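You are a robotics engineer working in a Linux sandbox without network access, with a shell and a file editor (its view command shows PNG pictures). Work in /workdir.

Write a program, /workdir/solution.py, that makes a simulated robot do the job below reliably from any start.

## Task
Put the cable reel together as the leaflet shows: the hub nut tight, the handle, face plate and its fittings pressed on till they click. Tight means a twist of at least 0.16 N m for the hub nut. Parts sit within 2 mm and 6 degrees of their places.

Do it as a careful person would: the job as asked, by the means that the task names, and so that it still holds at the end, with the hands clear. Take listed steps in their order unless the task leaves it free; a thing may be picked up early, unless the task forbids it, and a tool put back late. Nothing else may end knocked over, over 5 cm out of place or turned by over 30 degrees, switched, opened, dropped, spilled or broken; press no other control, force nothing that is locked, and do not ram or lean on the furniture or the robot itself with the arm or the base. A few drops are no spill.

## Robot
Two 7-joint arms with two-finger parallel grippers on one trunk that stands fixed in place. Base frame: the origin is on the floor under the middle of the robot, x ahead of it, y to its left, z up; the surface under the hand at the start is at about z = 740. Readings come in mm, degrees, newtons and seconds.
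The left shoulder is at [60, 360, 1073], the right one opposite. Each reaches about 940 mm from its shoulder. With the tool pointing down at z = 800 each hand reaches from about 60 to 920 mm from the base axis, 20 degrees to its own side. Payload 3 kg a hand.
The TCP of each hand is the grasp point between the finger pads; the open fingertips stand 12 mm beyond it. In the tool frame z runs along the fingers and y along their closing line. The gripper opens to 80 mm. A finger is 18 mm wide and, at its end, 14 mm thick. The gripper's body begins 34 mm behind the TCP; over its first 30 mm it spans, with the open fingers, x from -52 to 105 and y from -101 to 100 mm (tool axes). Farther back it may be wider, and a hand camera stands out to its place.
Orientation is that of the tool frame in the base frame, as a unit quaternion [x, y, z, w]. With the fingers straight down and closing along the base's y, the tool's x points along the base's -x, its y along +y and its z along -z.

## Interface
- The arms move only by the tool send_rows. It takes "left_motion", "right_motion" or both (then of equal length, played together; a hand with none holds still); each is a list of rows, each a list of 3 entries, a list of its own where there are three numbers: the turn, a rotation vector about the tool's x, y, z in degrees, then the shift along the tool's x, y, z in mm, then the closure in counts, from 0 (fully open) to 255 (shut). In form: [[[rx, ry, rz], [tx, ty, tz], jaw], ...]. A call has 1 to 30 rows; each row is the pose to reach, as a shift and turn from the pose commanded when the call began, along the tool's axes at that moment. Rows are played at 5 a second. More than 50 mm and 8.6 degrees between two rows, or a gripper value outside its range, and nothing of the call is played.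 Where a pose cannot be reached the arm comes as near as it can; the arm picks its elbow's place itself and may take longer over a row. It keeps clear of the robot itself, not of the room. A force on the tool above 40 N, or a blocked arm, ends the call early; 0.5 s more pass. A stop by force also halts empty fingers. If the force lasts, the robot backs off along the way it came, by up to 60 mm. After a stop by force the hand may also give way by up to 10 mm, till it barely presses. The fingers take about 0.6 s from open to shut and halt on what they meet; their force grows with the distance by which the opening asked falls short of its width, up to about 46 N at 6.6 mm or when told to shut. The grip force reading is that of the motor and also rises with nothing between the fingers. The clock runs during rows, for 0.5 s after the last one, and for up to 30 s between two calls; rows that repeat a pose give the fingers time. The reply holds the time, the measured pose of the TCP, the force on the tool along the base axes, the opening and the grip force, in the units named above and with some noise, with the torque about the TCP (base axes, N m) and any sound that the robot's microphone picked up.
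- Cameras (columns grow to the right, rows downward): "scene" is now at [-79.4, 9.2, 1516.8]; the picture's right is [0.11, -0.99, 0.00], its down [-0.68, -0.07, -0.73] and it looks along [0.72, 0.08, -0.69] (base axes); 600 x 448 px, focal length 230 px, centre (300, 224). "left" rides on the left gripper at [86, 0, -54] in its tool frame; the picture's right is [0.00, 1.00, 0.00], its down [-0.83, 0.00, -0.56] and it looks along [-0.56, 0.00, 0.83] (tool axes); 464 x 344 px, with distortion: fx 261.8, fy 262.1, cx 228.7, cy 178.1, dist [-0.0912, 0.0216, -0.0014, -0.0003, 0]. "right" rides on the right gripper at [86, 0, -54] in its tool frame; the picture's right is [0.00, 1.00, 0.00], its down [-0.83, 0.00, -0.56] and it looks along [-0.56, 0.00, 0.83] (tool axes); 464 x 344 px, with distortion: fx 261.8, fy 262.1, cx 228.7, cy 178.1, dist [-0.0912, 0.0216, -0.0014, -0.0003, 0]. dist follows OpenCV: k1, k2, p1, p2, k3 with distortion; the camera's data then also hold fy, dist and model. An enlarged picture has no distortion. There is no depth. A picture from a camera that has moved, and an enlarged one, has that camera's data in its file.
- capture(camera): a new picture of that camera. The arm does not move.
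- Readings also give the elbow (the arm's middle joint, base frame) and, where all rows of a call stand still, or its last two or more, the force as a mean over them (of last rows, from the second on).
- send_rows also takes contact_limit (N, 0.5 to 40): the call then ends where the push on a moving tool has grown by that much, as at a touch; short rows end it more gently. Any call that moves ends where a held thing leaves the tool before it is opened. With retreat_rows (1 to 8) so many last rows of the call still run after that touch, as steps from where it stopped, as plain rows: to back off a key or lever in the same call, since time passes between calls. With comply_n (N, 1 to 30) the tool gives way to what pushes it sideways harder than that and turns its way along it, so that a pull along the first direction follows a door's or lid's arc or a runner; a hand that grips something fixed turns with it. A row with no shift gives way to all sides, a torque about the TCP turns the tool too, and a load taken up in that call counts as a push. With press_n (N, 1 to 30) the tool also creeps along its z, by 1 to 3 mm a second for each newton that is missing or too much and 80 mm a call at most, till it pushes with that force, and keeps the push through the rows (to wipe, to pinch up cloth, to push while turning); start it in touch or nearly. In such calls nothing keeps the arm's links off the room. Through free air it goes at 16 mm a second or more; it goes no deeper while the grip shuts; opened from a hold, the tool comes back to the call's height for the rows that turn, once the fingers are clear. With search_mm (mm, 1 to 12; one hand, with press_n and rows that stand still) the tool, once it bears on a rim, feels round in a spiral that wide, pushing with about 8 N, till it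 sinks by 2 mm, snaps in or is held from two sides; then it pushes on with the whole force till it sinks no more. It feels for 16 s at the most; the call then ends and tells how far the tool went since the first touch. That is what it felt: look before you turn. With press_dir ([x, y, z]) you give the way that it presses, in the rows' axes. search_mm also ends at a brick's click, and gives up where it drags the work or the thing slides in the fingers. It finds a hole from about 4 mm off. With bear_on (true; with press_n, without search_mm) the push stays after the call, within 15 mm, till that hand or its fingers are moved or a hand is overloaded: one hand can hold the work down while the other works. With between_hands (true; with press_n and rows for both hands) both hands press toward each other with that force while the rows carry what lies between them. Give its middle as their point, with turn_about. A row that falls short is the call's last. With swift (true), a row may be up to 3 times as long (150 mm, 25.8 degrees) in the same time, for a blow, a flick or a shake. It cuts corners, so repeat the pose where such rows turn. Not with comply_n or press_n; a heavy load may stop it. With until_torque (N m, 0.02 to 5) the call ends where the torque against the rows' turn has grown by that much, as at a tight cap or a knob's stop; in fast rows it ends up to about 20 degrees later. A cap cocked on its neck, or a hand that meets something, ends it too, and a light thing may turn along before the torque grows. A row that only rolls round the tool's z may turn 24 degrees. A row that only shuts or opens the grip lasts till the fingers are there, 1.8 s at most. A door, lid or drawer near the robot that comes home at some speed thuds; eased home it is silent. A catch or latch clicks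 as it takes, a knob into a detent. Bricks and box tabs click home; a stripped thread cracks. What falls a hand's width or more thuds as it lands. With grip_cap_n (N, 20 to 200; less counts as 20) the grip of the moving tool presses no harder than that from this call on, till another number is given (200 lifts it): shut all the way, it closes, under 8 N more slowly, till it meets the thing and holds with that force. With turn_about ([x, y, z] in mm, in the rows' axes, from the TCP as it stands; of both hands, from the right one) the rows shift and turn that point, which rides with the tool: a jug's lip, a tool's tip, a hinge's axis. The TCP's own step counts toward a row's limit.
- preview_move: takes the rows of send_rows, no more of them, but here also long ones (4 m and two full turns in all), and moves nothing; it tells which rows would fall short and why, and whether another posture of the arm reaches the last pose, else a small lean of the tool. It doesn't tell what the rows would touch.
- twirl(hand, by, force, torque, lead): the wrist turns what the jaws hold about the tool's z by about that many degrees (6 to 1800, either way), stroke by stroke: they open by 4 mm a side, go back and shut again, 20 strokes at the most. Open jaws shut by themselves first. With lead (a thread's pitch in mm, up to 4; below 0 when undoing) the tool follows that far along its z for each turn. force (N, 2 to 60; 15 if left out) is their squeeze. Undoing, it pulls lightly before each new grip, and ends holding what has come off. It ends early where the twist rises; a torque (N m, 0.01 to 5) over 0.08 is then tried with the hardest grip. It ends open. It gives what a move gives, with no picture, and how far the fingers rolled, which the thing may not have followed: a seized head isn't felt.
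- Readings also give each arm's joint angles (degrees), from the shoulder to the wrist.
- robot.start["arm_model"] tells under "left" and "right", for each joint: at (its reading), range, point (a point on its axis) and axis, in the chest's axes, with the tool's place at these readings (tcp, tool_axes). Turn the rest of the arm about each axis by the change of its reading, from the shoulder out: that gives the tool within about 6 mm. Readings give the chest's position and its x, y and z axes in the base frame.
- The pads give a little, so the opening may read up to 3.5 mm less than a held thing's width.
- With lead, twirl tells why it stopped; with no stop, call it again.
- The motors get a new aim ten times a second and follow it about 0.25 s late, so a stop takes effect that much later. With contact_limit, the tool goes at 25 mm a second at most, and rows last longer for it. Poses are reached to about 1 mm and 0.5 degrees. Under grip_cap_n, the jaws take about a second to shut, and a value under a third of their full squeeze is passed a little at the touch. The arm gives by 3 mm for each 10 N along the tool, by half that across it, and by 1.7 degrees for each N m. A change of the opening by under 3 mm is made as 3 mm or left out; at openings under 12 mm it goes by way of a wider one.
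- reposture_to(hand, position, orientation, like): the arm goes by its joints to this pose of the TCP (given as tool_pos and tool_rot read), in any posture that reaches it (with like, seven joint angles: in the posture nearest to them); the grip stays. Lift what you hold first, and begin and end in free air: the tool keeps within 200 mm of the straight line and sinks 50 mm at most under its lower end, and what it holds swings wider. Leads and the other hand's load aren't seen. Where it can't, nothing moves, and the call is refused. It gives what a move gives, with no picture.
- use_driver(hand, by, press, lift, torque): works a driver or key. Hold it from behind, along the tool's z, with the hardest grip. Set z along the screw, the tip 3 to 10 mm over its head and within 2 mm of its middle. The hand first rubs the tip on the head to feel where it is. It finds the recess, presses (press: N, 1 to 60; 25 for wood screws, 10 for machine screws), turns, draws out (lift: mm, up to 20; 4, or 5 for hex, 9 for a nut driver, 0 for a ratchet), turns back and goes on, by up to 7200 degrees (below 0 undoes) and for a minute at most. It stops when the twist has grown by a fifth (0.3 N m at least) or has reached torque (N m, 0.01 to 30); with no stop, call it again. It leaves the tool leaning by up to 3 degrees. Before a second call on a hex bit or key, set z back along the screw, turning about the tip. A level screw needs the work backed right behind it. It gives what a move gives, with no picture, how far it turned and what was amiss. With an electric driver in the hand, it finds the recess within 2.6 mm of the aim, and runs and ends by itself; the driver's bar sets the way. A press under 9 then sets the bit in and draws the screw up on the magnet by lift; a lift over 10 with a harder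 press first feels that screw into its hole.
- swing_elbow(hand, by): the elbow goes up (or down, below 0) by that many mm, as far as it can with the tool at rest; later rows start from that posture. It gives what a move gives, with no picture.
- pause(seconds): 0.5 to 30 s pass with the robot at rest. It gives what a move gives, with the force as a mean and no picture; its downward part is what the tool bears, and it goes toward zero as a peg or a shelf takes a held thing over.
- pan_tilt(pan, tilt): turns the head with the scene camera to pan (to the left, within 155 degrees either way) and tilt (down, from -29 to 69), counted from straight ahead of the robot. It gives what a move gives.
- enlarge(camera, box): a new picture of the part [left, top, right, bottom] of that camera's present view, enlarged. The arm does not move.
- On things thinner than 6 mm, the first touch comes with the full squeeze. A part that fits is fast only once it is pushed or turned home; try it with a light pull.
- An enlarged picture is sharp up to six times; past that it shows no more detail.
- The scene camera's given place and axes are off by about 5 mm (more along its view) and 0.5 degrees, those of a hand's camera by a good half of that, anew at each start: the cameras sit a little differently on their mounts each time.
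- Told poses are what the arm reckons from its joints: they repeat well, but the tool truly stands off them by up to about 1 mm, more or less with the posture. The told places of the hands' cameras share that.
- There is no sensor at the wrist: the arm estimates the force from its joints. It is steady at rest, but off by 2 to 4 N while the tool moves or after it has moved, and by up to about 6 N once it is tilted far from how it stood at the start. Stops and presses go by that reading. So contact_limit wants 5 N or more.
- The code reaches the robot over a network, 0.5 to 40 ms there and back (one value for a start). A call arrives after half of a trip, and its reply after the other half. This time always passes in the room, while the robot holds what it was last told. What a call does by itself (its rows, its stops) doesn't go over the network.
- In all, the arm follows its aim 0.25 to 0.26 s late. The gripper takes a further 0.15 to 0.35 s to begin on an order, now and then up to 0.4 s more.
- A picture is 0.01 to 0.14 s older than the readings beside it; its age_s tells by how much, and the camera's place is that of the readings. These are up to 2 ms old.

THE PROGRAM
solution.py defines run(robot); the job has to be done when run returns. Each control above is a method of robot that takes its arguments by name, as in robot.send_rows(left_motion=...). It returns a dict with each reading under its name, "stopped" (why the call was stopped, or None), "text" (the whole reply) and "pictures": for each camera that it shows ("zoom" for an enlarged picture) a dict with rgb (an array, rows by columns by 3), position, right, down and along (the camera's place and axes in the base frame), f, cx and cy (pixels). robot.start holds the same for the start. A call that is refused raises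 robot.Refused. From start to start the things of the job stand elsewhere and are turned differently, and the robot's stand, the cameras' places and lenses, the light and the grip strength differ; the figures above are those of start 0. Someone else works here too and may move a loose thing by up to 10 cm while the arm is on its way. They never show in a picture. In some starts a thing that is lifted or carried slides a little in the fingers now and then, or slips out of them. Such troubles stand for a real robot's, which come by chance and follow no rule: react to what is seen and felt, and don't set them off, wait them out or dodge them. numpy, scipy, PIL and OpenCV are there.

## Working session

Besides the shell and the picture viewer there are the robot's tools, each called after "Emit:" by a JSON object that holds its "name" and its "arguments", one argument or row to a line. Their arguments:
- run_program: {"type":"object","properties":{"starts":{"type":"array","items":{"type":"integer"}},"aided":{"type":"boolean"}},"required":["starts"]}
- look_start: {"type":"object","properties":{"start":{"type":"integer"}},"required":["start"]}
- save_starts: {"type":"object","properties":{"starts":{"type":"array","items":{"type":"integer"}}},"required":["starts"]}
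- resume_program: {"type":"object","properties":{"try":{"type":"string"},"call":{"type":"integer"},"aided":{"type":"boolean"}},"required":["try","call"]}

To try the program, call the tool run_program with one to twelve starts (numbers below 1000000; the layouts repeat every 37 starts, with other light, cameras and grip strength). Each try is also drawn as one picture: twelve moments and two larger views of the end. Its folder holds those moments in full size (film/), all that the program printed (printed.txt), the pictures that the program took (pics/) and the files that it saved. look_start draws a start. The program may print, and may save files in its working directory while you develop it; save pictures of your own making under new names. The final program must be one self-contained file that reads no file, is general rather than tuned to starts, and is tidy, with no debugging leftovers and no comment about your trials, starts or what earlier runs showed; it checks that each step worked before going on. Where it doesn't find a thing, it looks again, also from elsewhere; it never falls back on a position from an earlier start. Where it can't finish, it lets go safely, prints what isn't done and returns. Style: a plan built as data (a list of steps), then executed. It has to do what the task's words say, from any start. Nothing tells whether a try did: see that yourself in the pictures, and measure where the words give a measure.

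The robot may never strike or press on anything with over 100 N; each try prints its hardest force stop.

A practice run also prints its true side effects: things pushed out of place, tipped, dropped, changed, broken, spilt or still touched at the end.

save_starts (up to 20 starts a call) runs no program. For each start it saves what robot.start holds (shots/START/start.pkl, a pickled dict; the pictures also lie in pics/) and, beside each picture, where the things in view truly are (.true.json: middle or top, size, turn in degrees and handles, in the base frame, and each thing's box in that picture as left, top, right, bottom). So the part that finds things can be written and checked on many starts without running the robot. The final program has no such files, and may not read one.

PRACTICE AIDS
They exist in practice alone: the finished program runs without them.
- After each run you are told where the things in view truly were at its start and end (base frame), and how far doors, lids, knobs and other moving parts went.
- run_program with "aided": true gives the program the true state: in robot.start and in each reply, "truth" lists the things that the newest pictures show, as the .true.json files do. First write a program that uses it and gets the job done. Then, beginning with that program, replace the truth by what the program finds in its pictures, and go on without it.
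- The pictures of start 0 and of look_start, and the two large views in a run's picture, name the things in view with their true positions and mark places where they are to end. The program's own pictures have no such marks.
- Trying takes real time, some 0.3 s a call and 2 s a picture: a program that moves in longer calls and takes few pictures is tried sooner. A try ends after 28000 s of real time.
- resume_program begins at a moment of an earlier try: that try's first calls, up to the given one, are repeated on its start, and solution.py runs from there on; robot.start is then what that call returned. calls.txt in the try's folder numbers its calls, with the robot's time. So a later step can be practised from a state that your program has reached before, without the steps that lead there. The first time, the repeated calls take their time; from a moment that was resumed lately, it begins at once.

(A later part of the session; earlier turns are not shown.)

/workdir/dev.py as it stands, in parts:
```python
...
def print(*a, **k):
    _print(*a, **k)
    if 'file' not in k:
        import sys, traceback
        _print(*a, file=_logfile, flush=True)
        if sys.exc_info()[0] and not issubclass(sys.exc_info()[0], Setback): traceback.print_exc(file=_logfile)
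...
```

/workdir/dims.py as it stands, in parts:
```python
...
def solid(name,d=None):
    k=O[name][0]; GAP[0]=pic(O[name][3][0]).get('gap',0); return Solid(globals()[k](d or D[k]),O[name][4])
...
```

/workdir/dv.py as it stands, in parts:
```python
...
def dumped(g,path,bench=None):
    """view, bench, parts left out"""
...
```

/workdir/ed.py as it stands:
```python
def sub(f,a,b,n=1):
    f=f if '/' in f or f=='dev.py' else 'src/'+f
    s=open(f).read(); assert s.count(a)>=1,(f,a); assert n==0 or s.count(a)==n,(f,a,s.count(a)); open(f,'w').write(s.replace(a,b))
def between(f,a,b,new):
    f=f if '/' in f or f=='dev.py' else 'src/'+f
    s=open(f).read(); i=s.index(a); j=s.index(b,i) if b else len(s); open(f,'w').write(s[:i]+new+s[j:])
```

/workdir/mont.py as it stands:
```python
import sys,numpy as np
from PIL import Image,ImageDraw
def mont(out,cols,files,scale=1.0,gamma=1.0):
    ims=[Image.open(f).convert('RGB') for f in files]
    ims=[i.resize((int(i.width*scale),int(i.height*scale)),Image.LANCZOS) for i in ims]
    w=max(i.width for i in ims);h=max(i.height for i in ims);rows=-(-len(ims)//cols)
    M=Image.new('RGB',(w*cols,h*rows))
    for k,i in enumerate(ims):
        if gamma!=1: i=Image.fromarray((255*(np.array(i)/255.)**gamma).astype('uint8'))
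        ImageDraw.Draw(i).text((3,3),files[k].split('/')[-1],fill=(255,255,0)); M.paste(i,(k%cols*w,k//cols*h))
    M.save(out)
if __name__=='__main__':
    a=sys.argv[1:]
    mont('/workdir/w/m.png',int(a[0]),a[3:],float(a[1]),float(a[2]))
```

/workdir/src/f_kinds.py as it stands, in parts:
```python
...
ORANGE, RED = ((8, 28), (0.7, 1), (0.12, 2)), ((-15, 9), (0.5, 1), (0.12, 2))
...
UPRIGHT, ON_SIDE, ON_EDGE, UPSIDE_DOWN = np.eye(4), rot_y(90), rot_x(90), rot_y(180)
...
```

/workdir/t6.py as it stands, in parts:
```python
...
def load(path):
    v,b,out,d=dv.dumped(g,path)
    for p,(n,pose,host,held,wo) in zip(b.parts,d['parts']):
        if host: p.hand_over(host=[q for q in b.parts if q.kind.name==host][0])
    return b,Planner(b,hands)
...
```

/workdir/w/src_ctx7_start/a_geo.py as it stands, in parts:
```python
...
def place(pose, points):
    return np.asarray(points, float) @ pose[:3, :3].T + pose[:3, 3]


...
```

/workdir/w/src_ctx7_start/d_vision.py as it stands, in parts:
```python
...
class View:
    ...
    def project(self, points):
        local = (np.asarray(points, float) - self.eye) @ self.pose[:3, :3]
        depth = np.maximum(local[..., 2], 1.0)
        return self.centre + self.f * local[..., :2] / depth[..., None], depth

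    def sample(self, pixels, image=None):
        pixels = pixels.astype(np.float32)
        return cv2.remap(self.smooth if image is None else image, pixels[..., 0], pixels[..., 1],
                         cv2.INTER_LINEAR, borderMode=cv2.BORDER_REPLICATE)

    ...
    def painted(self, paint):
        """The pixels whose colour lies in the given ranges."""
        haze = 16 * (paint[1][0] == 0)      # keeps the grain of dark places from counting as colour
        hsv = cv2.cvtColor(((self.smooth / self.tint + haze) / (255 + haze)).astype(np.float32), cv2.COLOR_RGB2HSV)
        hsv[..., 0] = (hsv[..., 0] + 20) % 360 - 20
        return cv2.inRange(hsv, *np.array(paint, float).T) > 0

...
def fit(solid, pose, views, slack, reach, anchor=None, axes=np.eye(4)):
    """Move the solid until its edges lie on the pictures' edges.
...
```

Emit:
{"name": "run_program", "arguments": {
  "starts": [42,44,46,39,43,47]
}}

```text
start 42: the program ran to its end; ended at 1334 s after 798 calls; force stops 0; side effects: none; picture: runs/029_start42/film.png
truly, at the start (base frame, mm): reel shell middle [717.0, 230.0, 775.0], turned 95.0 degrees; lead guide middle [506.0, 397.0, 770.0], turned 103.0 degrees; nylon washer middle [523.0, 259.0, 753.0], turned -134.0 degrees; nylon washer middle [533.0, 132.0, 753.0], turned 66.0 degrees; winding drum middle [772.0, 456.0, 768.0], turned -55.0 degrees; carrying handle middle [538.0, 491.0, 758.0], turned 4.0 degrees; hub nut middle [463.0, 113.0, 753.0], turned 113.0 degrees; face plate middle [710.0, -80.0, 762.0], turned -90.0 degrees; socket module middle [534.0, -12.0, 761.0], turned -42.0 degrees; reset cap middle [787.0, 51.0, 754.0], turned -140.0 degrees; pilot lens middle [670.0, -200.0, 754.0], turned 36.0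 degrees; winding peg middle [527.0, 65.0, 756.0], turned 11.0 degrees; winding peg middle [592.0, -217.0, 756.0], turned 4.0 degrees; winding peg middle [500.0, -217.0, 756.0], turned -30.0 degrees; grey work board middle [650.0, 170.0, 744.0], turned -90.0 degrees; lifeboat middle [625.0, -380.0, 746.0], turned -90.0 degrees
truly, at the end (base frame, mm): reel shell middle [653.0, 172.0, 775.0], turned 138.0 degrees; lead guide middle [580.0, 226.0, 779.0], turned 138.0 degrees; nylon washer middle [646.0, 166.0, 762.0], turned -149.0 degrees; nylon washer middle [646.0, 165.0, 779.0], turned 58.0 degrees; winding drum middle [646.0, 165.0, 785.0], turned -166.0 degrees; carrying handle middle [729.0, 256.0, 775.0], turned 137.0 degrees; hub nut middle [646.0, 165.0, 791.0], turned -11.0 degrees; face plate middle [646.0, 165.0, 810.0], turned 138.0 degrees; socket module middle [646.0, 165.0, 818.0], turned 138.0 degrees; reset cap middle [668.0, 116.0, 820.0], turned 157.0 degrees; pilot lens middle [594.0, 182.0, 820.0], turned -12.0 degrees; winding peg middle [623.0, 235.0, 827.0], turned -155.0 degrees; winding peg middle [597.0, 111.0, 827.0], turned -48.0 degrees; radar mast middle [625.0, -520.0, 758.0], turned -90.0 degrees; lifeboat middle [625.0, -450.0, 746.0], turned -90.0 degrees; lifeboat middle [625.0, -380.0, 746.0], turned -90.0 degrees
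fit the winding drum: the winding drum slipped out of the fingers
fit the reset cap: there is no way to take the reset cap to its place
The cable reel is put together.

start 44: the program ran to its end; ended at 720 s after 415 calls; force stops 0; side effects: none; picture: runs/029_start44/film.png
truly, at the start (base frame, mm): reel shell middle [795.0, 87.0, 775.0], turned 97.0 degrees; lead guide middle [587.0, 296.0, 770.0], turned 77.0 degrees; nylon washer middle [524.0, 358.0, 753.0], turned 160.0 degrees; nylon washer middle [576.0, 143.0, 753.0], turned -146.0 degrees; winding drum middle [830.0, 323.0, 768.0], turned -26.0 degrees; carrying handle middle [622.0, 423.0, 758.0], turned 124.0 degrees; hub nut middle [530.0, 52.0, 756.0], turned -154.0 degrees; face plate middle [760.0, -180.0, 762.0], turned -90.0 degrees; socket module middle [582.0, -76.0, 761.0], turned 167.0 degrees; reset cap middle [615.0, -180.0, 754.0], turned -90.0 degrees; pilot lens middle [637.0, -216.0, 754.0], turned 8.0 degrees; winding peg middle [513.0, -195.0, 747.0], turned 180.0 degrees; winding peg middle [585.0, -234.0, 756.0], turned -29.0 degrees; winding peg middle [588.0, -306.0, 756.0], turned -10.0 degrees; grey work board middle [700.0, 70.0, 744.0], turned -90.0 degrees; lifeboat middle [675.0, -480.0, 746.0], turned -90.0 degrees
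truly, at the end (base frame, mm): reel shell middle [691.0, 33.0, 775.0], turned 142.0 degrees; lead guide middle [614.0, 80.0, 779.0], turned 142.0 degrees; nylon washer middle [685.0, 25.0, 779.0], turned 155.0 degrees; nylon washer middle [685.0, 25.0, 762.0], turned -139.0 degrees; winding drum middle [685.0, 25.0, 785.0], turned -80.0 degrees; carrying handle middle [760.0, 122.0, 775.0], turned 142.0 degrees; hub nut middle [614.0, 40.0, 777.0], turned -142.0 degrees; face plate middle [760.0, -180.0, 762.0], turned -90.0 degrees; socket module middle [582.0, -76.0, 761.0], turned 167.0 degrees; reset cap middle [615.0, -180.0, 754.0], turned -90.0 degrees; pilot lens middle [637.0, -216.0, 754.0], turned 8.0 degrees; winding peg middle [552.0, -161.0, 756.0], turned 120.0 degrees; winding peg middle [587.0, -234.0, 756.0], turned -12.0 degrees; winding peg middle [590.0, -306.0, 756.0], turned 14.0 degrees; lifeboat middle [675.0, -480.0, 746.0], turned -90.0 degrees; lifeboat middle [675.0, -550.0, 746.0], turned -90.0 degrees
fit the carrying handle: the fingers shut at 0.0 mm on the carrying handle, not at 15.7 mm
fit the lead guide: the lead guide slipped out of the fingers
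fit the hub nut: the hub nut slipped out of the fingers
fit the hub nut: there is no way to take the hub nut to its place
fit the hub nut: there is no way to take the hub nut to its place
fit the hub nut: there is no way to take the hub nut to its place
fit the hub nut: there is no way to take the hub nut to its place
fit the hub nut: there is no way to take the hub nut to its place
fit the hub nut: there is no way to take the hub nut to its place
fit the hub nut: there is no way to take the hub nut to its place
Not done: fit the hub nut; tighten the hub nut; bring the shell within reach; fit the face plate; fit the socket module; fit the reset cap; fit the pilot lens; fit the winding peg; fit the winding peg; fit the winding peg; turn the face plate's label toward the handle; make sure that all clips hold

start 46: the program ran to its end; ended at 737 s after 636 calls; force stops 0; side effects: none; picture: runs/029_start46/film.png
truly, at the start (base frame, mm): reel shell middle [651.0, -30.0, 775.0], turned -90.0 degrees; lead guide middle [472.0, 112.0, 770.0], turned 40.0 degrees; nylon washer middle [422.0, 274.0, 753.0], turned 126.0 degrees; nylon washer middle [429.0, -51.0, 753.0], turned 64.0 degrees; winding drum middle [708.0, 221.0, 768.0], turned 19.0 degrees; carrying handle middle [529.0, 340.0, 758.0], turned -77.0 degrees; hub nut middle [426.0, 46.0, 756.0], turned 84.0 degrees; face plate middle [709.0, -294.0, 762.0], turned 173.0 degrees; socket module middle [446.0, -239.0, 761.0], turned 125.0 degrees; reset cap middle [693.0, -164.0, 754.0], turned -80.0 degrees; pilot lens middle [528.0, -429.0, 754.0], turned -35.0 degrees; winding peg middle [408.0, -177.0, 747.0], turned -179.0 degrees; winding peg middle [569.0, -418.0, 756.0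], turned 20.0 degrees; winding peg middle [465.0, -456.0, 747.0], turned 135.0 degrees; grey work board middle [600.0, -30.0, 744.0], turned -90.0 degrees; lifeboat middle [575.0, -580.0, 746.0], turned -90.0 degrees
truly, at the end (base frame, mm): reel shell middle [650.0, -30.0, 775.0], turned -90.0 degrees; lead guide middle [660.0, -119.0, 779.0], turned -91.0 degrees; nylon washer middle [422.0, 274.0, 753.0], turned 127.0 degrees; nylon washer middle [660.0, -30.0, 762.0], turned 86.0 degrees; winding drum middle [684.0, 99.0, 802.0], turned 0.0 degrees; carrying handle middle [537.0, -29.0, 775.0], turned -90.0 degrees; hub nut middle [426.0, 46.0, 756.0], turned 84.0 degrees; face plate middle [709.0, -294.0, 762.0], turned 173.0 degrees; socket module middle [446.0, -239.0, 761.0], turned 125.0 degrees; reset cap middle [629.0, -177.0, 754.0], turned -79.0 degrees; pilot lens middle [528.0, -429.0, 754.0], turned -35.0 degrees; winding peg middle [482.0, -130.0, 756.0], turned 120.0 degrees; winding peg middle [571.0, -419.0, 756.0], turned -26.0 degrees; winding peg middle [465.0, -456.0, 747.0], turned 135.0 degrees; lifeboat middle [575.0, -580.0, 746.0], turned -90.0 degrees; lifeboat middle [575.0, -650.0, 746.0], turned -90.0 degrees
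fit the winding drum: the winding drum slipped out of the fingers
fit the winding drum: the winding drum isn't to be seen
fit the winding drum: the winding drum isn't to be seen
fit the winding drum: the winding drum isn't to be seen
fit the winding drum: the winding drum isn't to be seen
fit the winding drum: the winding drum isn't to be seen
fit the winding drum: the winding drum isn't to be seen
fit the winding drum: the winding drum isn't to be seen
Not done: fit the winding drum; fit the nylon washer; fit the hub nut; tighten the hub nut; bring the shell within reach; fit the face plate; fit the socket module; fit the reset cap; fit the pilot lens; fit the winding peg; fit the winding peg; fit the winding peg; turn the face plate's label toward the handle; make sure that all clips hold

start 39: the program ran to its end; ended at 957 s after 638 calls; force stops 0; side effects: none; picture: runs/029_start39/film.png
truly, at the start (base frame, mm): reel shell middle [801.0, 120.0, 775.0], turned -90.0 degrees; lead guide middle [609.0, 254.0, 770.0], turned 21.0 degrees; nylon washer middle [567.0, 417.0, 752.0], turned 177.0 degrees; nylon washer middle [615.0, 200.0, 753.0], turned -90.0 degrees; winding drum middle [884.0, 397.0, 768.0], turned 106.0 degrees; carrying handle middle [625.0, 498.0, 758.0], turned -5.0 degrees; hub nut middle [614.0, 22.0, 756.0], turned -111.0 degrees; face plate middle [836.0, -99.0, 762.0], turned 87.0 degrees; socket module middle [592.0, 128.0, 761.0], turned -62.0 degrees; reset cap middle [686.0, -72.0, 754.0], turned -141.0 degrees; pilot lens middle [661.0, -262.0, 754.0], turned 42.0 degrees; winding peg middle [616.0, -68.0, 756.0], turned -71.0 degrees; winding peg middle [692.0, -146.0, 756.0], turned 1.0 degrees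; winding peg middle [591.0, -230.0, 756.0], turned 6.0 degrees; lifeboat middle [725.0, -430.0, 746.0], turned -90.0 degrees; grey work board middle [750.0, 120.0, 744.0], turned -90.0 degrees
truly, at the end (base frame, mm): reel shell middle [731.0, 188.0, 775.0], turned -143.0 degrees; lead guide middle [665.0, 126.0, 779.0], turned 37.0 degrees; nylon washer middle [567.0, 417.0, 752.0], turned 177.0 degrees; nylon washer middle [737.0, 180.0, 762.0], turned -74.0 degrees; winding drum middle [737.0, 180.0, 785.0], turned 29.0 degrees; carrying handle middle [662.0, 278.0, 775.0], turned -143.0 degrees; hub nut middle [614.0, 22.0, 756.0], turned -111.0 degrees; face plate middle [836.0, -99.0, 762.0], turned 87.0 degrees; socket module middle [592.0, 128.0, 761.0], turned -62.0 degrees; reset cap middle [686.0, -72.0, 754.0], turned -141.0 degrees; pilot lens middle [661.0, -262.0, 754.0], turned 42.0 degrees; winding peg middle [618.0, -69.0, 756.0], turned -23.0 degrees; winding peg middle [693.0, -144.0, 756.0], turned 64.0 degrees; winding peg middle [591.0, -228.0, 756.0], turned 90.0 degrees; lifeboat middle [725.0, -500.0, 746.0], turned -90.0 degrees; lifeboat middle [725.0, -430.0, 746.0], turned -90.0 degrees
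fit the lead guide: the lead guide slipped out of the fingers
fit the lead guide: there is no way to take the lead guide to its place
fit the nylon washer: the nylon washer slipped out of the fingers
fit the winding drum: the winding drum slipped out of the fingers
fit the nylon washer: there is no way to take the nylon washer to its place
fit the nylon washer: there is no way to take the nylon washer to its place
fit the nylon washer: there is no way to take the nylon washer to its place
fit the nylon washer: there is no way to take the nylon washer to its place
fit the nylon washer: there is no way to take the nylon washer to its place
fit the nylon washer: there is no way to take the nylon washer to its place
fit the nylon washer: there is no way to take the nylon washer to its place
fit the nylon washer: there is no way to take the nylon washer to its place
Not done: fit the nylon washer; fit the hub nut; tighten the hub nut; bring the shell within reach; fit the face plate; fit the socket module; fit the reset cap; fit the pilot lens; fit the winding peg; fit the winding peg; fit the winding peg; turn the face plate's label toward the handle; make sure that all clips hold

start 43: the program ran to its end; ended at 1629 s after 952 calls; force stops 0; side effects: none; picture: runs/029_start43/film.png
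truly, at the start (base frame, mm): reel shell middle [709.0, 124.0, 775.0], turned -150.0 degrees; lead guide middle [474.0, 234.0, 770.0], turned -165.0 degrees; nylon washer middle [479.0, 359.0, 753.0], turned 8.0 degrees; nylon washer middle [467.0, 112.0, 752.0], turned 144.0 degrees; winding drum middle [729.0, 400.0, 768.0], turned -27.0 degrees; carrying handle middle [549.0, 454.0, 758.0], turned 127.0 degrees; hub nut middle [463.0, -157.0, 753.0], turned -176.0 degrees; face plate middle [710.0, -180.0, 762.0], turned -90.0 degrees; socket module middle [485.0, -92.0, 761.0], turned -172.0 degrees; reset cap middle [621.0, -61.0, 754.0], turned 135.0 degrees; pilot lens middle [549.0, -204.0, 754.0], turned -136.0 degrees; winding peg middle [455.0, 53.0, 747.0], turned -172.0 degrees; winding peg middle [639.0, -320.0, 756.0], turned 107.0 degrees; winding peg middle [517.0, -275.0, 756.0], turned 126.0 degrees; lifeboat middle [625.0, -480.0, 746.0], turned -90.0 degrees; cabin block middle [725.0, -485.0, 747.0], turned -90.0 degrees
truly, at the end (base frame, mm): reel shell middle [709.0, 122.0, 775.0], turned -151.0 degrees; lead guide middle [635.0, 71.0, 779.0], turned -151.0 degrees; nylon washer middle [713.0, 114.0, 762.0], turned -3.0 degrees; nylon washer middle [713.0, 114.0, 779.0], turned 149.0 degrees; winding drum middle [713.0, 114.0, 785.0], turned -57.0 degrees; carrying handle middle [654.0, 222.0, 775.0], turned -151.0 degrees; hub nut middle [714.0, 114.0, 791.0], turned 80.0 degrees; face plate middle [713.0, 114.0, 810.0], turned -151.0 degrees; socket module middle [713.0, 114.0, 818.0], turned -151.0 degrees; reset cap middle [768.0, 119.0, 820.0], turned -148.0 degrees; pilot lens middle [680.0, 70.0, 820.0], turned -62.0 degrees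; winding peg middle [641.0, 115.0, 827.0], turned -63.0 degrees; lifeboat middle [625.0, -480.0, 746.0], turned -90.0 degrees; lifeboat middle [625.0, -550.0, 746.0], turned -90.0 degrees; radar mast middle [625.0, -620.0, 758.0], turned -90.0 degrees; cabin block middle [725.0, -485.0, 747.0], turned -90.0 degrees
fit the nylon washer: the nylon washer slipped out of the fingers
fit the face plate: the face plate slipped out of the fingers
fit the winding peg: the winding peg slipped out of the fingers
fit the winding peg: the winding peg slipped out of the fingers
fit the winding peg: the winding peg slipped out of the fingers
The cable reel is put together.

start 47: the program ran to its end; ended at 2853 s after 1433 calls; force stops 0; side effects: none; picture: runs/029_start47/film.png
truly, at the start (base frame, mm): reel shell middle [800.0, 170.0, 775.0], turned -90.0 degrees; lead guide middle [635.0, 385.0, 770.0], turned -90.0 degrees; nylon washer middle [615.0, 320.0, 753.0], turned -90.0 degrees; nylon washer middle [639.0, 251.0, 753.0], turned -143.0 degrees; winding drum middle [864.0, 463.0, 768.0], turned -172.0 degrees; carrying handle middle [634.0, 469.0, 758.0], turned -144.0 degrees; hub nut middle [609.0, 144.0, 756.0], turned 65.0 degrees; face plate middle [859.0, -79.0, 762.0], turned -95.0 degrees; socket module middle [630.0, 5.0, 761.0], turned -90.0 degrees; reset cap middle [715.0, 39.0, 754.0], turned -150.0 degrees; pilot lens middle [732.0, -175.0, 754.0], turned 173.0 degrees; winding peg middle [564.0, -88.0, 753.0], turned -177.0 degrees; winding peg middle [610.0, -132.0, 761.0], turned -90.0 degrees; winding peg middle [638.0, -178.0, 756.0], turned 60.0 degrees; lifeboat middle [725.0, -380.0, 746.0], turned -90.0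 degrees; lifeboat middle [725.0, -450.0, 746.0], turned -90.0 degrees
truly, at the end (base frame, mm): reel shell middle [676.0, 170.0, 775.0], turned -94.0 degrees; lead guide middle [679.0, 79.0, 779.0], turned -93.0 degrees; nylon washer middle [685.0, 169.0, 779.0], turned -124.0 degrees; nylon washer middle [685.0, 169.0, 762.0], turned -77.0 degrees; winding drum middle [685.0, 170.0, 785.0], turned -32.0 degrees; carrying handle middle [563.0, 178.0, 775.0], turned -94.0 degrees; hub nut middle [685.0, 169.0, 791.0], turned -37.0 degrees; face plate middle [685.0, 170.0, 810.0], turned -94.0 degrees; socket module middle [633.0, 5.0, 761.0], turned 65.0 degrees; reset cap middle [715.0, 39.0, 754.0], turned -150.0 degrees; pilot lens middle [732.0, -175.0, 754.0], turned 173.0 degrees; winding peg middle [691.0, -160.0, 756.0], turned 30.0 degrees; winding peg middle [610.0, -132.0, 761.0], turned -90.0 degrees; winding peg middle [640.0, -179.0, 756.0], turned -26.0 degrees; radar mast middle [725.0, -520.0, 758.0], turned -90.0 degrees; lifeboat middle [725.0, -450.0, 746.0], turned -90.0 degrees
fit the carrying handle: the carrying handle slipped out of the fingers
fit the nylon washer: the nylon washer slipped out of the fingers
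fit the hub nut: the hub nut slipped out of the fingers
fit the socket module: the socket module slipped out of the fingers
fit the socket module: the socket module isn't to be seen
fit the socket module: the socket module isn't to be seen
fit the socket module: the socket module isn't to be seen
fit the socket module: the socket module isn't to be seen
fit the socket module: the socket module isn't to be seen
fit the socket module: the socket module isn't to be seen
fit the socket module: the socket module isn't to be seen
Not done: fit the socket module; fit the reset cap; fit the pilot lens; fit the winding peg; fit the winding peg; fit the winding peg; turn the face plate's label toward the handle; make sure that all clips hold
```

```bash
cd /workdir && grep -n "washer\|better" runs/029_start39/dev.log | cut -c1-190 | head -60
```

```text
10:[32 t35]   search nylon washer  0s 0.84 [617.5 199.5 753.5] tilt 0 head 138 yaw -0 []
11:[32 t35]   search nylon washer  0s 0.75 [569.  416.3 751.8] tilt 27 head -179 yaw 1 []
21:[35 t68]  better [810.1 120.4] ('reel shell', 'left', np.float64(0.0), array([770.1, 260.4]), -30)
55:[144 t229]  better [776.5 259.2] ('reel shell', 'left', np.float64(0.0), array([736.5, 179.2]), -30)
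75:[217 t349] STEP fit the nylon washer cpu 62
76:[224 t358]   search nylon washer things 0s 0.47 [568.2 416.6 751.4] tilt 29 head 178 yaw 15 ['v031', 'v032']
77:[224 t358]   inspected nylon washer False [569.  416.3 751.8] [569.  416.3 751.8] tilt 27
78:[233 t365]   search nylon washer  0s 0.21 [584.1 184.2 753.5] tilt 0 head -94 yaw -0 []
79:[241 t369]   search nylon washer  0s 0.00 [0. 0. 4.] tilt 0 head 0 yaw 0 []
80:[241 t369]   search nylon washer things 0s 0.22 [582.6 418.1 752.4] tilt 4 head 33 yaw -8 []
81:[241 t369]   search nylon washer anyhow 0s 0.59 [561.3 382.6 766.3] tilt 54 head -1 yaw 3 []
82:[247 t379]   search nylon washer things 0s 0.00 [0. 0. 4.] tilt 0 head 0 yaw 0 ['v039', 'v040']
83:[247 t379]   inspected nylon washer False [561.3 382.6 766.3] [561.3 382.6 766.3] tilt 54
84:[247 t379]   search nylon washer anyhow 0s 0.57 [558.6 479.6 769.5] tilt 54 head 0 yaw -21 []
85:[255 t389]   search nylon washer things 0s 0.00 [0. 0. 4.] tilt 0 head 0 yaw 0 ['v043', 'v044']
86:[255 t389]   inspected nylon washer False [558.6 479.6 769.5] [558.6 479.6 769.5] tilt 54
87:[264 t395]   search nylon washer  0s 0.00 [0. 0. 4.] tilt 0 head 0 yaw 0 []
88:[274 t405]   search nylon washer  0s 0.07 [845.2 -94.5 753.5] tilt 0 head 0 yaw 0 []
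89:[284 t413]   search nylon washer  0s 0.00 [0. 0. 4.] tilt 0 head 0 yaw 0 []
90:[294 t423]   search nylon washer  0s 0.00 [0. 0. 4.] tilt 0 head 0 yaw 0 []
91:[304 t431]   search nylon washer  0s 0.16 [908.7 497.2 753.5] tilt 0 head -140 yaw 0 []
92:[314 t439]   search nylon washer  0s 0.18 [585.6  66.7 753.5] tilt 0 head 108 yaw 0 []
93:[314 t439]   search nylon washer things 1s 0.79 [609.6 179.5 777.7] tilt 1 head -123 yaw 0 []
94:[321 t451]   search nylon washer things 0s 0.36 [613.5 189.2 762.8] tilt 2 head 116 yaw 3 ['v053', 'v054']
95:[321 t451]   inspected nylon washer False [609.6 179.5 777.7] [609.6 179.5 777.7] tilt 1
96:[321 t451]   search nylon washer  1s 0.18 [585.6  66.7 753.5] tilt 0 head 108 yaw 0 []
97:[321 t451]   search nylon washer things 1s 0.46 [877.  -93.7 775.4] tilt 9 head 61 yaw -6 []
98:[330 t470]   search nylon washer things 0s 0.26 [883.3 -97.5 765.8] tilt 7 head 58 yaw -3 ['v059', 'v060']
99:[330 t470]   inspected nylon washer False [877.  -93.7 775.4] [877.  -93.7 775.4] tilt 9
100:[330 t470]   search nylon washer  1s 0.18 [585.6  66.7 753.5] tilt 0 head 108 yaw 0 []
101:[330 t470]   search nylon washer things 1s 0.49 [ 884.  -101.8  767.3] tilt 10 head 70 yaw 3 []
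102:[336 t481]   search nylon washer things 0s 0.22 [885.4 -97.9 770. ] tilt 13 head 80 yaw -0 ['v065', 'v066']
103:[336 t481]   inspected nylon washer True [ 884.  -101.8  767.3] [ 889.1 -101.6  761.2] tilt 88
104:[336 t481]  take nylon washer left price 7.8 last True width 36 lean 10 10 [617.5 199.5 753.5] [739.3 179.7 765.1]
105:[342 t495]   see nylon washer  0.70/272 [-1.5  0.2  0.1] [-0. -0. -1.] v067
108:fit the nylon washer: the nylon washer slipped out of the fingers
110:[363 t529]   search nylon washer things 0s 0.00 [0. 0. 4.] tilt 0 head 0 yaw 0 ['v069', 'v070']
111:[363 t529]   inspected nylon washer False [739.7 179.6 762.5] [739.7 179.6 762.5] tilt 0
112:[372 t536]   search nylon washer  0s 0.00 [0. 0. 4.] tilt 0 head 0 yaw 0 []
113:[380 t541]   search nylon washer  0s 0.44 [570.7 412.1 753.4] tilt 20 head -152 yaw -7 []
114:[380 t541]   search nylon washer things 0s 0.78 [715.7 184.9 765.1] tilt 7 head -73 yaw 2 []
115:[387 t553]   search nylon washer things 0s 0.66 [715.3 184.5 761.7] tilt 0 head 110 yaw 17 ['v075', 'v076']
116:[387 t553]   inspected nylon washer True [715.7 184.9 765.1] [715.4 184.5 761.7] tilt 0
117:[387 t553]  take nylon washer left price 1.2 last True width 36 lean 0 0 [715.4 184.5 761.7] [739.8 179.6 765.5]
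118:[390 t558]   see nylon washer  0.13/270 [ 0.9  0.3 -0.2] [0.  0.  2.8] v077
119:[396 t566]   search nylon washer things 0s 0.54 [715.3 184.6 761.7] tilt 1 head 76 yaw -0 ['v078', 'v079']
120:[396 t566]   inspected nylon washer True [715.4 184.5 761.7] [715.4 184.6 761.6] tilt 0
121:[396 t566]  take nylon washer left price 1.2 last True width 36 lean 0 0 [715.4 184.6 761.6] [739.8 179.6 765.5]
122:[399 t571]   see nylon washer  0.65/266 [0.2 0.3 0.7] [ 0. -0.  7.] v080
124:[407 t581]   see nylon washer held 0.70/227 [-0.5  0.2  0.1] [0.3 0.1 0. ] v081
130:[419 t598]   release nylon washer [ 1.8 -1.5  8.2] [0.2 1.4 2.6]
131:[424 t604]   see nylon washer  0.80/215 [-2.3 -0.2  0.2] [-0.2 -0.1 -0. ] v083
152:[490 t688] STEP fit the nylon washer cpu 97
154:[493 t693]  better [738.1 180.1] None
155:fit the nylon washer: there is no way to take the nylon washer to its place
157:[508 t718]   search nylon washer things 0s 0.00 [0. 0. 4.] tilt 0 head 0 yaw 0 ['v099', 'v100']
158:[508 t718]   inspected nylon washer True [ 889.1 -101.6  761.2] [ 888.9 -104.1  762. ] tilt 85
160:[513 t729]  better [736.5 180. ] None
161:fit the nylon washer: there is no way to take the nylon washer to its place
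163:[528 t754]   search nylon washer things 0s 0.18 [ 884.6 -107.4  770.7] tilt 13 head -113 yaw -1 ['v103', 'v104']
```

```bash
cd /workdir && grep -n "LET GO" -A28 runs/029_start47/dev.log | tail -30 | cut -c1-170; grep -n "LET GO" -A24 runs/029_start46/dev.log | cut -c1-170
```

```text
--
162:[517 t894] LET GO at [680.4 154.8 873.2]
163-fit the socket module: the socket module slipped out of the fingers
164-[525 t906]   see face plate  0.76/1139 [-0.5  0.1 -0.2] [-0.   0.3 -0.1] v068
165-[531 t916]   search socket module things 0s 0.00 [ 0.   0.  12.2] tilt 0 head 0 yaw 0 ['v069', 'v070']
166-[531 t916]   inspected socket module False [685.3 169.1 818.1] [685.3 169.1 818.1] tilt 0
167-[539 t920]   search socket module  2s 0.52 [628.1  11.9 761.4] tilt 0 head -156 yaw -25 []
168-[546 t930]   search socket module things 0s 0.00 [ 0.   0.  12.2] tilt 0 head 0 yaw 0 ['v072', 'v073']
169-[546 t930]   inspected socket module False [628.1  11.9 761.4] [628.1  11.9 761.4] tilt 0
170-[555 t935]   search socket module  1s 0.40 [639.9   6.  761.9] tilt 0 head 72 yaw -25 []
171-[555 t935]   search socket module things 1s 0.32 [580.2 115.4 825.9] tilt 3 head 101 yaw 179 []
172-[561 t947]   search socket module things 0s 0.20 [591.6 104.1 825.9] tilt 1 head 166 yaw 158 ['v077', 'v078']
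173-[561 t947]   inspected socket module False [580.2 115.4 825.9] [580.2 115.4 825.9] tilt 3
174-[561 t947]   search socket module anyhow 17s 0.34 [624.1  73.  838. ] tilt 18 head 50 yaw 0 []
175-[567 t974]   search socket module things 0s 0.10 [616.1  66.5 760.7] tilt 4 head 33 yaw 84 ['v081', 'v082']
176-[567 t974]   inspected socket module False [624.1  73.  838. ] [624.1  73.  838. ] tilt 18
177-[567 t974]   search socket module anyhow 17s 0.30 [583.5 109.3 825. ] tilt 14 head -146 yaw -180 []
178-[575 t996]   search socket module  2s 0.28 [588.6 523.5 761.7] tilt 0 head 178 yaw 90 []
179-[585 t1007]   search socket module  3s 0.35 [633.6  -0.4 761.4] tilt 0 head 88 yaw 64 []
180-[595 t1018]   search socket module  2s 0.31 [635.1  -3.4 761.7] tilt 0 head -115 yaw -24 []
181-[605 t1030]   search socket module  3s 0.37 [632.6  -0.6 761.6] tilt 0 head 151 yaw 155 []
182-[615 t1041]   search socket module  2s 0.28 [595.  535.5 761.6] tilt 0 head -177 yaw -0 []
183-[625 t1051]   search socket module  2s 0.50 [634.2  -1.2 761.5] tilt 0 head 74 yaw 155 []
184-[632 t1063]   search socket module things 0s 0.00 [ 0.   0.  12.2] tilt 0 head 0 yaw 0 ['v091', 'v092']
185-[632 t1063]   inspected socket module False [634.2  -1.2 761.5] [634.2  -1.2 761.5] tilt 0
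186-[632 t1063]   search socket module things 22s 0.47 [950.7 281.9 858.7] tilt 4 head 163 yaw 87 []
187-[641 t1101]   search socket module things 0s 0.00 [ 0.   0.  12.2] tilt 0 head 0 yaw 0 ['v095', 'v096']
188-[641 t1101]   inspected socket module False [950.7 281.9 858.7] [950.7 281.9 858.7] tilt 4
189-[641 t1101]   search socket module  15s 0.34 [601.4   9.7 761.6] tilt 0 head -167 yaw 180 []
190-[648 t1129]   search socket module things 0s 0.20 [601.2  14.2 762.3] tilt 2 head 159 yaw 65 ['v099', 'v100']
61:[156 t250] LET GO at [688.9  31.1 894.8]
62-fit the winding drum: the winding drum slipped out of the fingers
63-[166 t266]   search winding drum things 0s 0.00 [ 0.   0.  18.3] tilt 0 head 0 yaw 0 ['v023', 'v024']
64-[166 t266]   inspected winding drum False [659.4 -30.2 785.3] [659.4 -30.2 785.3] tilt 0
65-[174 t271]   search winding drum  0s 0.00 [ 0.   0.  18.3] tilt 0 head 0 yaw 0 []
66-[182 t277]   search winding drum  0s 0.00 [ 0.   0.  18.3] tilt 0 head 0 yaw 0 []
67-[182 t277]   search winding drum things 0s 0.17 [676.3  76.7 819.7] tilt 2 head 106 yaw 0 []
68-[182 t277]   search winding drum anyhow 5s 0.24 [689.3  59.2 845. ] tilt 36 head -7 yaw 7 []
69-[182 t277]   search winding drum anyhow 4s 0.24 [689.3  59.2 845. ] tilt 36 head -7 yaw 7 []
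70-[191 t295]   search winding drum  0s 0.00 [ 0.   0.  18.3] tilt 0 head 0 yaw 0 []
71-[201 t302]   search winding drum  0s 0.00 [ 0.   0.  18.3] tilt 0 head 0 yaw 0 []
72-[210 t309]   search winding drum  0s 0.00 [ 0.   0.  18.3] tilt 0 head 0 yaw 0 []
73-[220 t318]   search winding drum  0s 0.00 [ 0.   0.  18.3] tilt 0 head 0 yaw 0 []
74-[229 t325]   search winding drum  0s 0.00 [ 0.   0.  18.3] tilt 0 head 0 yaw 0 []
75-[239 t332]   search winding drum  0s 0.00 [ 0.   0.  18.3] tilt 0 head 0 yaw 0 []
76-[239 t332]   search winding drum things 1s 0.31 [ 693.6 -306.   788. ] tilt 5 head 150 yaw 2 []
77-[245 t343]   search winding drum things 0s 0.18 [ 693.6 -315.4  790.3] tilt 4 head 50 yaw 6 ['v041', 'v042']
78-[245 t343]   inspected winding drum False [ 693.6 -306.   788. ] [ 693.6 -306.   788. ] tilt 5
79-[245 t343]   search winding drum  0s 0.00 [ 0.   0.  18.3] tilt 0 head 0 yaw 0 []
80-[245 t343]   search winding drum things 1s 0.27 [675.2 108.2 819.3] tilt 4 head -124 yaw -1 []
81-[245 t343]   search winding drum  0s 0.00 [ 0.   0.  18.3] tilt 0 head 0 yaw 0 []
82-[245 t343]   search winding drum things 1s 0.27 [675.2 108.2 819.3] tilt 4 head -124 yaw -1 []
83-[245 t343]   search winding drum  0s 0.00 [ 0.   0.  18.3] tilt 0 head 0 yaw 0 []
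84-fit the winding drum: the winding drum isn't to be seen
85-[257 t365]   search winding drum  0s 0.00 [ 0.   0.  18.3] tilt 0 head 0 yaw 0 []
```

```bash
cd /workdir/runs && python /workdir/mont.py 4 0.75 1.0 029_start39/v031* 029_start39/v032* 029_start39/v065* 029_start39/v066* 029_start39/v077* 029_start47/v072* 029_start47/v073* 029_start47/v091* 029_start46/v023* 029_start46/v024* 029_start39/v099* 029_start39/v100*
```

```text
(no output)
```

View /workdir/w/m.png

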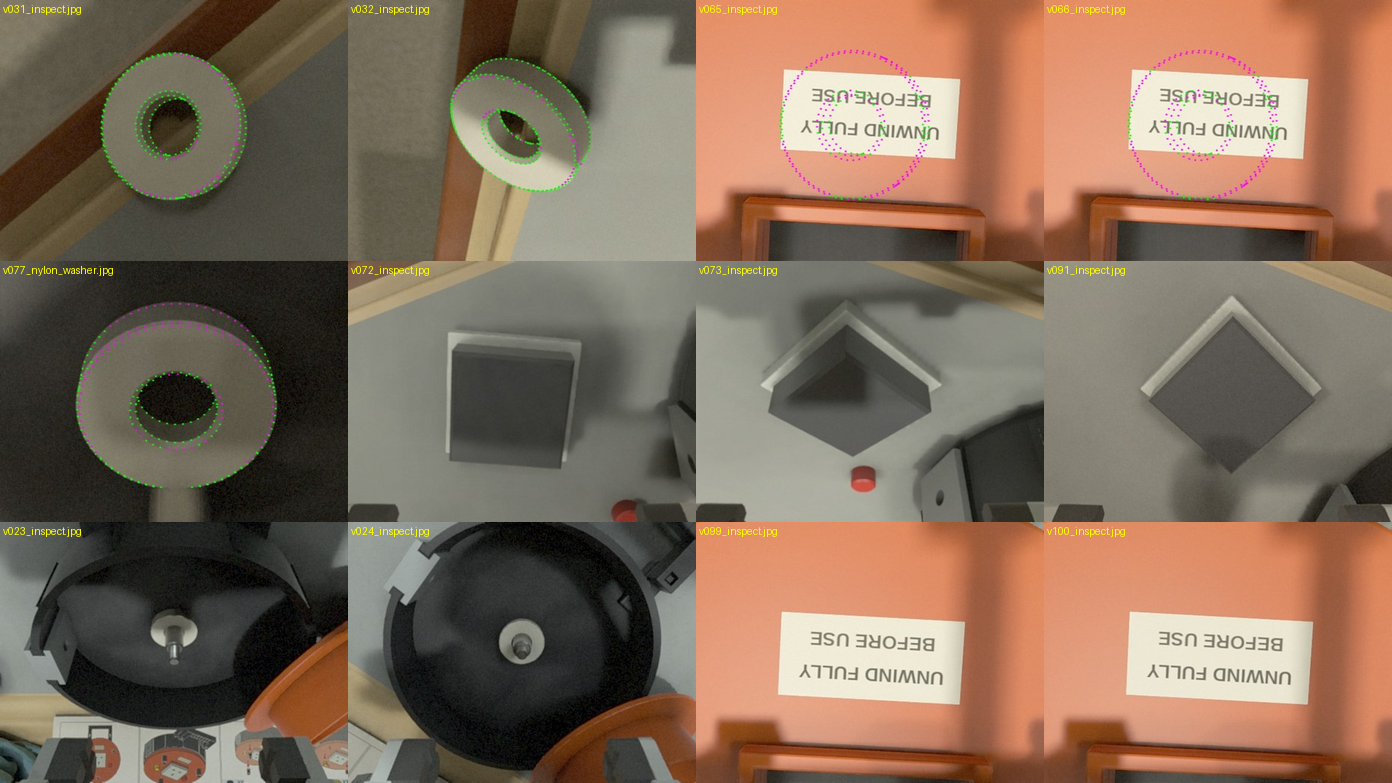

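```bash
cd /workdir && grep -n "def core" -B1 -A8 src/b_shapes.py; cat > t9.py <<'EOF'
from t6 import *
import collections
st=collections.defaultdict(list)
for path in sorted(glob.glob('runs/02[6-9]_*/d*_view.pkl')):
    d=pickle.load(open(path,'rb')); w=[p for p in d['parts'] if p[4]]
    if not w or w[0][3] or w[0][0] in ('reel shell','face plate'): continue
    v,b,out,d=dv.dumped(g,path); p=out[0]; v=v
    r=fit(p.kind.solid,p.pose,[v],(3,3,1,3,3,5),2.5)
    if r.score<.5: continue
    pts=place(r.pose,p.kind.solid.core); px=v.project(pts)[0][None]
    haze=16*(p.kind.paint[1][0]==0)
    hsv=cv2.cvtColor(((v.sample(px)/v.tint+haze)/(255+haze)).astype(np.float32),cv2.COLOR_RGB2HSV)[0]; hsv[:,0]=(hsv[:,0]+20)%360-20
    st[p.kind.name].append((*np.median(hsv,0),v.sample(px,v.painted(p.kind.paint).astype(np.float32)).mean(),path))
for k,x in st.items():
    a=np.array([y[:4] for y in x]); print(k,len(a),'H',np.percentile(a[:,0],[0,5,95,100]).round(0),'S',(100*np.percentile(a[:,1],[0,5,95,100])).round(0),'V',(100*np.percentile(a[:,2],[0,5,95,100])).round(0),'share<.3:',(a[:,3]<.3).sum(),'<.5:',(a[:,3]<.5).sum())
    for y in sorted(x,key=lambda y:y[3])[:3]:
        if y[3]<.35: print('     ',np.round(y[:4],2)*(1,100,100,100),y[4][5:])
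EOF
time python t9.py
```

```text
139-    @functools.cached_property
140:    def core(self):
141-        """A few points well inside, which show the solid's colour from any side."""
142-        points = np.random.default_rng(0).uniform(self.low, self.high, (3000, 3))
143-        depth = self.depth(points)
144-        return points[depth > min(0.45 * depth.max(), 2.5)][:20]
145-
146-    def outline(self, eye):
147-        contours = np.vstack([piece.contours(eye, self.step) for piece in self.pieces])
148-        return np.vstack([self.creases, contours[abs(self.depth(contours[:, :3])) < 0.05]])
winding peg 271 H [ 16.  23. 279. 303.] S [ 1.  2. 11. 28.] V [ 7.  8. 25. 32.] share<.3: 0 <.5: 1
carrying handle 89 H [ 22.  30. 266. 306.] S [ 2.  2.  9. 12.] V [ 7.  8. 18. 21.] share<.3: 0 <.5: 0
lead guide 98 H [ 41.  44. 220. 274.] S [ 1.  1.  9. 11.] V [11. 13. 30. 75.] share<.3: 0 <.5: 1
nylon washer 145 H [23. 25. 42. 43.] S [ 5.  6. 20. 26.] V [20. 22. 84. 94.] share<.3: 5 <.5: 17
      [33.4 26.  21.   5. ] 029_start43/d0238_view.pkl
      [42.2 18.  22.  10. ] 026_start10/d0188_view.pkl
      [33.6 20.  20.  15. ] 026_start10/d0210_view.pkl
winding drum 90 H [ 9. 10. 16. 16.] S [81. 89. 97. 97.] V [11. 14. 34. 42.] share<.3: 0 <.5: 3
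      [10.5 81.  24.  30. ] 029_start39/d0466_view.pkl
      [10.2 96.  11.  35. ] 028_start45/d0164_view.pkl
hub nut 113 H [222. 223. 233. 234.] S [24. 45. 74. 75.] V [ 9. 10. 36. 70.] share<.3: 0 <.5: 16
      [233.2  71.   10.   31. ] 028_start45/d0377_view.pkl
      [231.  75.   9.  35.] 028_start45/d0314_view.pkl
socket module 106 H [ 19.  42. 224. 245.] S [ 1.  1. 10. 46.] V [10. 20. 82. 90.] share<.3: 6 <.5: 10
      [40.4 24.  12.   5. ] 027_start37/d0609_view.pkl
      [35.8 46.  16.   9. ] 028_start53/d0930_view.pkl
      [35.  7. 10. 10.] 029_start43/d0933_view.pkl
reset cap 46 H [0. 2. 5. 6.] S [54. 73. 93. 94.] V [14. 14. 52. 56.] share<.3: 0 <.5: 0
pilot lens 150 H [16. 44. 47. 49.] S [72. 85. 96. 98.] V [21. 24. 59. 89.] share<.3: 1 <.5: 2
      [40.3 72.  43.   2. ] 028_start41/d0693_view.pkl
real	1m6.465s
user	1m5.631s
sys	0m0.506s
```

```bash
cd /workdir && cat t5.py; ls -d runs/02[5-9]_* | wc -l
```

```text
"""offline survey regression on dumped panoramas: t5.py [-k kind] dirs"""
import sys,time,glob,re,json,numpy as np,cv2,dv
cv2.setNumThreads(1)
g=dv.load(); globals().update(g); np.set_printoptions(suppress=True,linewidth=200,precision=1)
args=sys.argv[1:]; only=None
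if args[0]=='-k': only=args[1]; args=args[2:]
for d in args:
    n=int(d.split('start')[1])%37; T=[t for f in glob.glob(f'shots/{n}/pics/*.true.json') for t in json.load(open(f))['things']]
    ps=sorted(glob.glob(d+'/d*_pano.pkl'))[:2]; old=dv.dumped(g,sorted(glob.glob(d+'/d*_view.pkl'))[0])[1]
    b=Bench(); b.board=dv.dumped(g,sorted(glob.glob(d+'/d*_view.pkl'))[0])[1].board; e=Eyes(None,b,None); views=[dv.dumped(g,p)[0] for p in ps]; t=time.process_time(); sc=[]
    if only: b.parts=[p for p in old.parts if KINDS.index(p.kind)<min(k for k,x in enumerate(KINDS) if only in x.name)]
    s0=g['search']
    def s1(*a,**k):
        r=s0(*a,**k); m=place(r.pose,a[0].solid.middle); err=min([norm(m-t['centre']) for t in T if t['name']==a[0].name]+[99])
        if r.score<0.6 or err>4.5 or only: sc.append(f'{a[0].name.split()[1][:4]} {r.score:.2f} err {err:.0f} tilt {tilt_of(r.pose):.0f}')
        return r
    g['search']=s1; e.take_stock(views,[k for k in b.missing() if not only or only in k.name]); g['search']=s0
    print(d[5:],f'{time.process_time()-t:.0f}s',sc,flush=True)
34
```

```bash
cd /workdir && D1="runs/026_start10 runs/026_start15 runs/026_start16 runs/026_start17 runs/026_start18 runs/026_start19 runs/027_start37 runs/027_start38 runs/027_start48"; D2="runs/028_start40 runs/028_start41 runs/028_start45 runs/028_start49 runs/029_start39 runs/029_start42 runs/029_start43 runs/029_start44 runs/029_start46 runs/029_start47"
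(python t5.py $D1 > w/a1.txt &  python t5.py $D2 > w/a2.txt; wait)
python - <<'EOF'
from ed import *
between('src/f_kinds.py','ORANGE, RED =','UPRIGHT, ON_SIDE','''ORANGE, RED = ((8, 28), (0.7, 1), (0.08, 2)), ((-15, 9), (0.5, 1), (0.08, 2))
YELLOW, BLUE = ((38, 68), (0.55, 1), (0.12, 2)), ((205, 245), (0.2, 1), (0.06, 2))
PALE, GREY, DARK = (((-20, 340), (0, saturation), brightness)
                    for saturation, brightness in ((0.31, (0.17, 2)), (0.2, (0.09, 1)), (0.3, (0, 0.5))))
''')
EOF
(python t5.py $D1 > w/b1.txt &  python t5.py $D2 > w/b2.txt; wait); cat w/a1.txt w/a2.txt | cut -c1-200; echo; cat w/b1.txt w/b2.txt | cut -c1-200
```

```text
Still running in the background as job /tmp/bash_jobs.1000/56e9f0823963 (pid 7792).
```

```bash
cd /workdir; J=/tmp/bash_jobs.1000/56e9f0823963; ls $J; cat $J/rc 2>/dev/null; wc -l w/a1.txt w/a2.txt w/b1.txt w/b2.txt; cat $J/stdout $J/stderr
```

```text
pid
rc
stderr
stdout
waiter
0
   9 w/a1.txt
  10 w/a2.txt
   9 w/b1.txt
  10 w/b2.txt
  38 total
026_start10 35s ['peg 0.75 err 5 tilt 91']
026_start15 30s []
026_start16 31s []
026_start17 37s ['hand 0.54 err 1 tilt 0']
026_start18 30s ['nut 0.58 err 2 tilt 0']
026_start19 33s ['shel 0.57 err 1 tilt 0', 'hand 0.40 err 1 tilt 0', 'nut 0.59 err 1 tilt 0', 'peg 0.82 err 5 tilt 75']
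027_start37 33s ['peg 0.52 err 2 tilt 10']
027_start38 31s []
027_start48 33s ['shel 0.58 err 1 tilt 0', 'peg 0.81 err 99 tilt 98', 'peg 0.66 err 99 tilt 93']
028_start40 34s []
028_start41 27s ['nut 0.50 err 3 tilt 0', 'guid 0.53 err 3 tilt 4']
028_start45 30s []
028_start49 31s ['peg 0.77 err 99 tilt 92']
029_start39 30s ['hand 0.59 err 2 tilt 0', 'nut 0.58 err 1 tilt 0']
029_start42 35s ['hand 0.57 err 2 tilt 0']
029_start43 31s ['nut 0.57 err 1 tilt 37', 'peg 0.77 err 99 tilt 90']
029_start44 30s []
029_start46 34s ['lens 0.75 err 7 tilt 31']
029_start47 31s ['guid 0.57 err 2 tilt 0', 'peg 0.73 err 5 tilt 90']

026_start10 34s ['peg 0.75 err 5 tilt 91']
026_start15 30s []
026_start16 28s []
026_start17 31s ['hand 0.54 err 1 tilt 0']
026_start18 26s ['nut 0.58 err 2 tilt 0']
026_start19 27s ['shel 0.57 err 1 tilt 0', 'hand 0.40 err 1 tilt 0', 'nut 0.59 err 1 tilt 0', 'peg 0.82 err 5 tilt 75']
027_start37 26s ['peg 0.52 err 2 tilt 10']
027_start38 24s []
027_start48 26s ['shel 0.58 err 1 tilt 0', 'peg 0.81 err 99 tilt 98', 'peg 0.66 err 99 tilt 93']
028_start40 33s []
028_start41 29s ['nut 0.50 err 3 tilt 0', 'guid 0.53 err 3 tilt 4']
028_start45 29s []
028_start49 28s ['peg 0.77 err 99 tilt 92']
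029_start39 26s ['hand 0.59 err 2 tilt 0', 'nut 0.58 err 1 tilt 0']
029_start42 28s ['hand 0.57 err 2 tilt 0']
029_start43 24s ['nut 0.57 err 1 tilt 37', 'peg 0.77 err 99 tilt 90']
029_start44 23s []
029_start46 27s ['lens 0.76 err 7 tilt 31']
029_start47 25s ['guid 0.57 err 2 tilt 0', 'peg 0.73 err 5 tilt 90']
```

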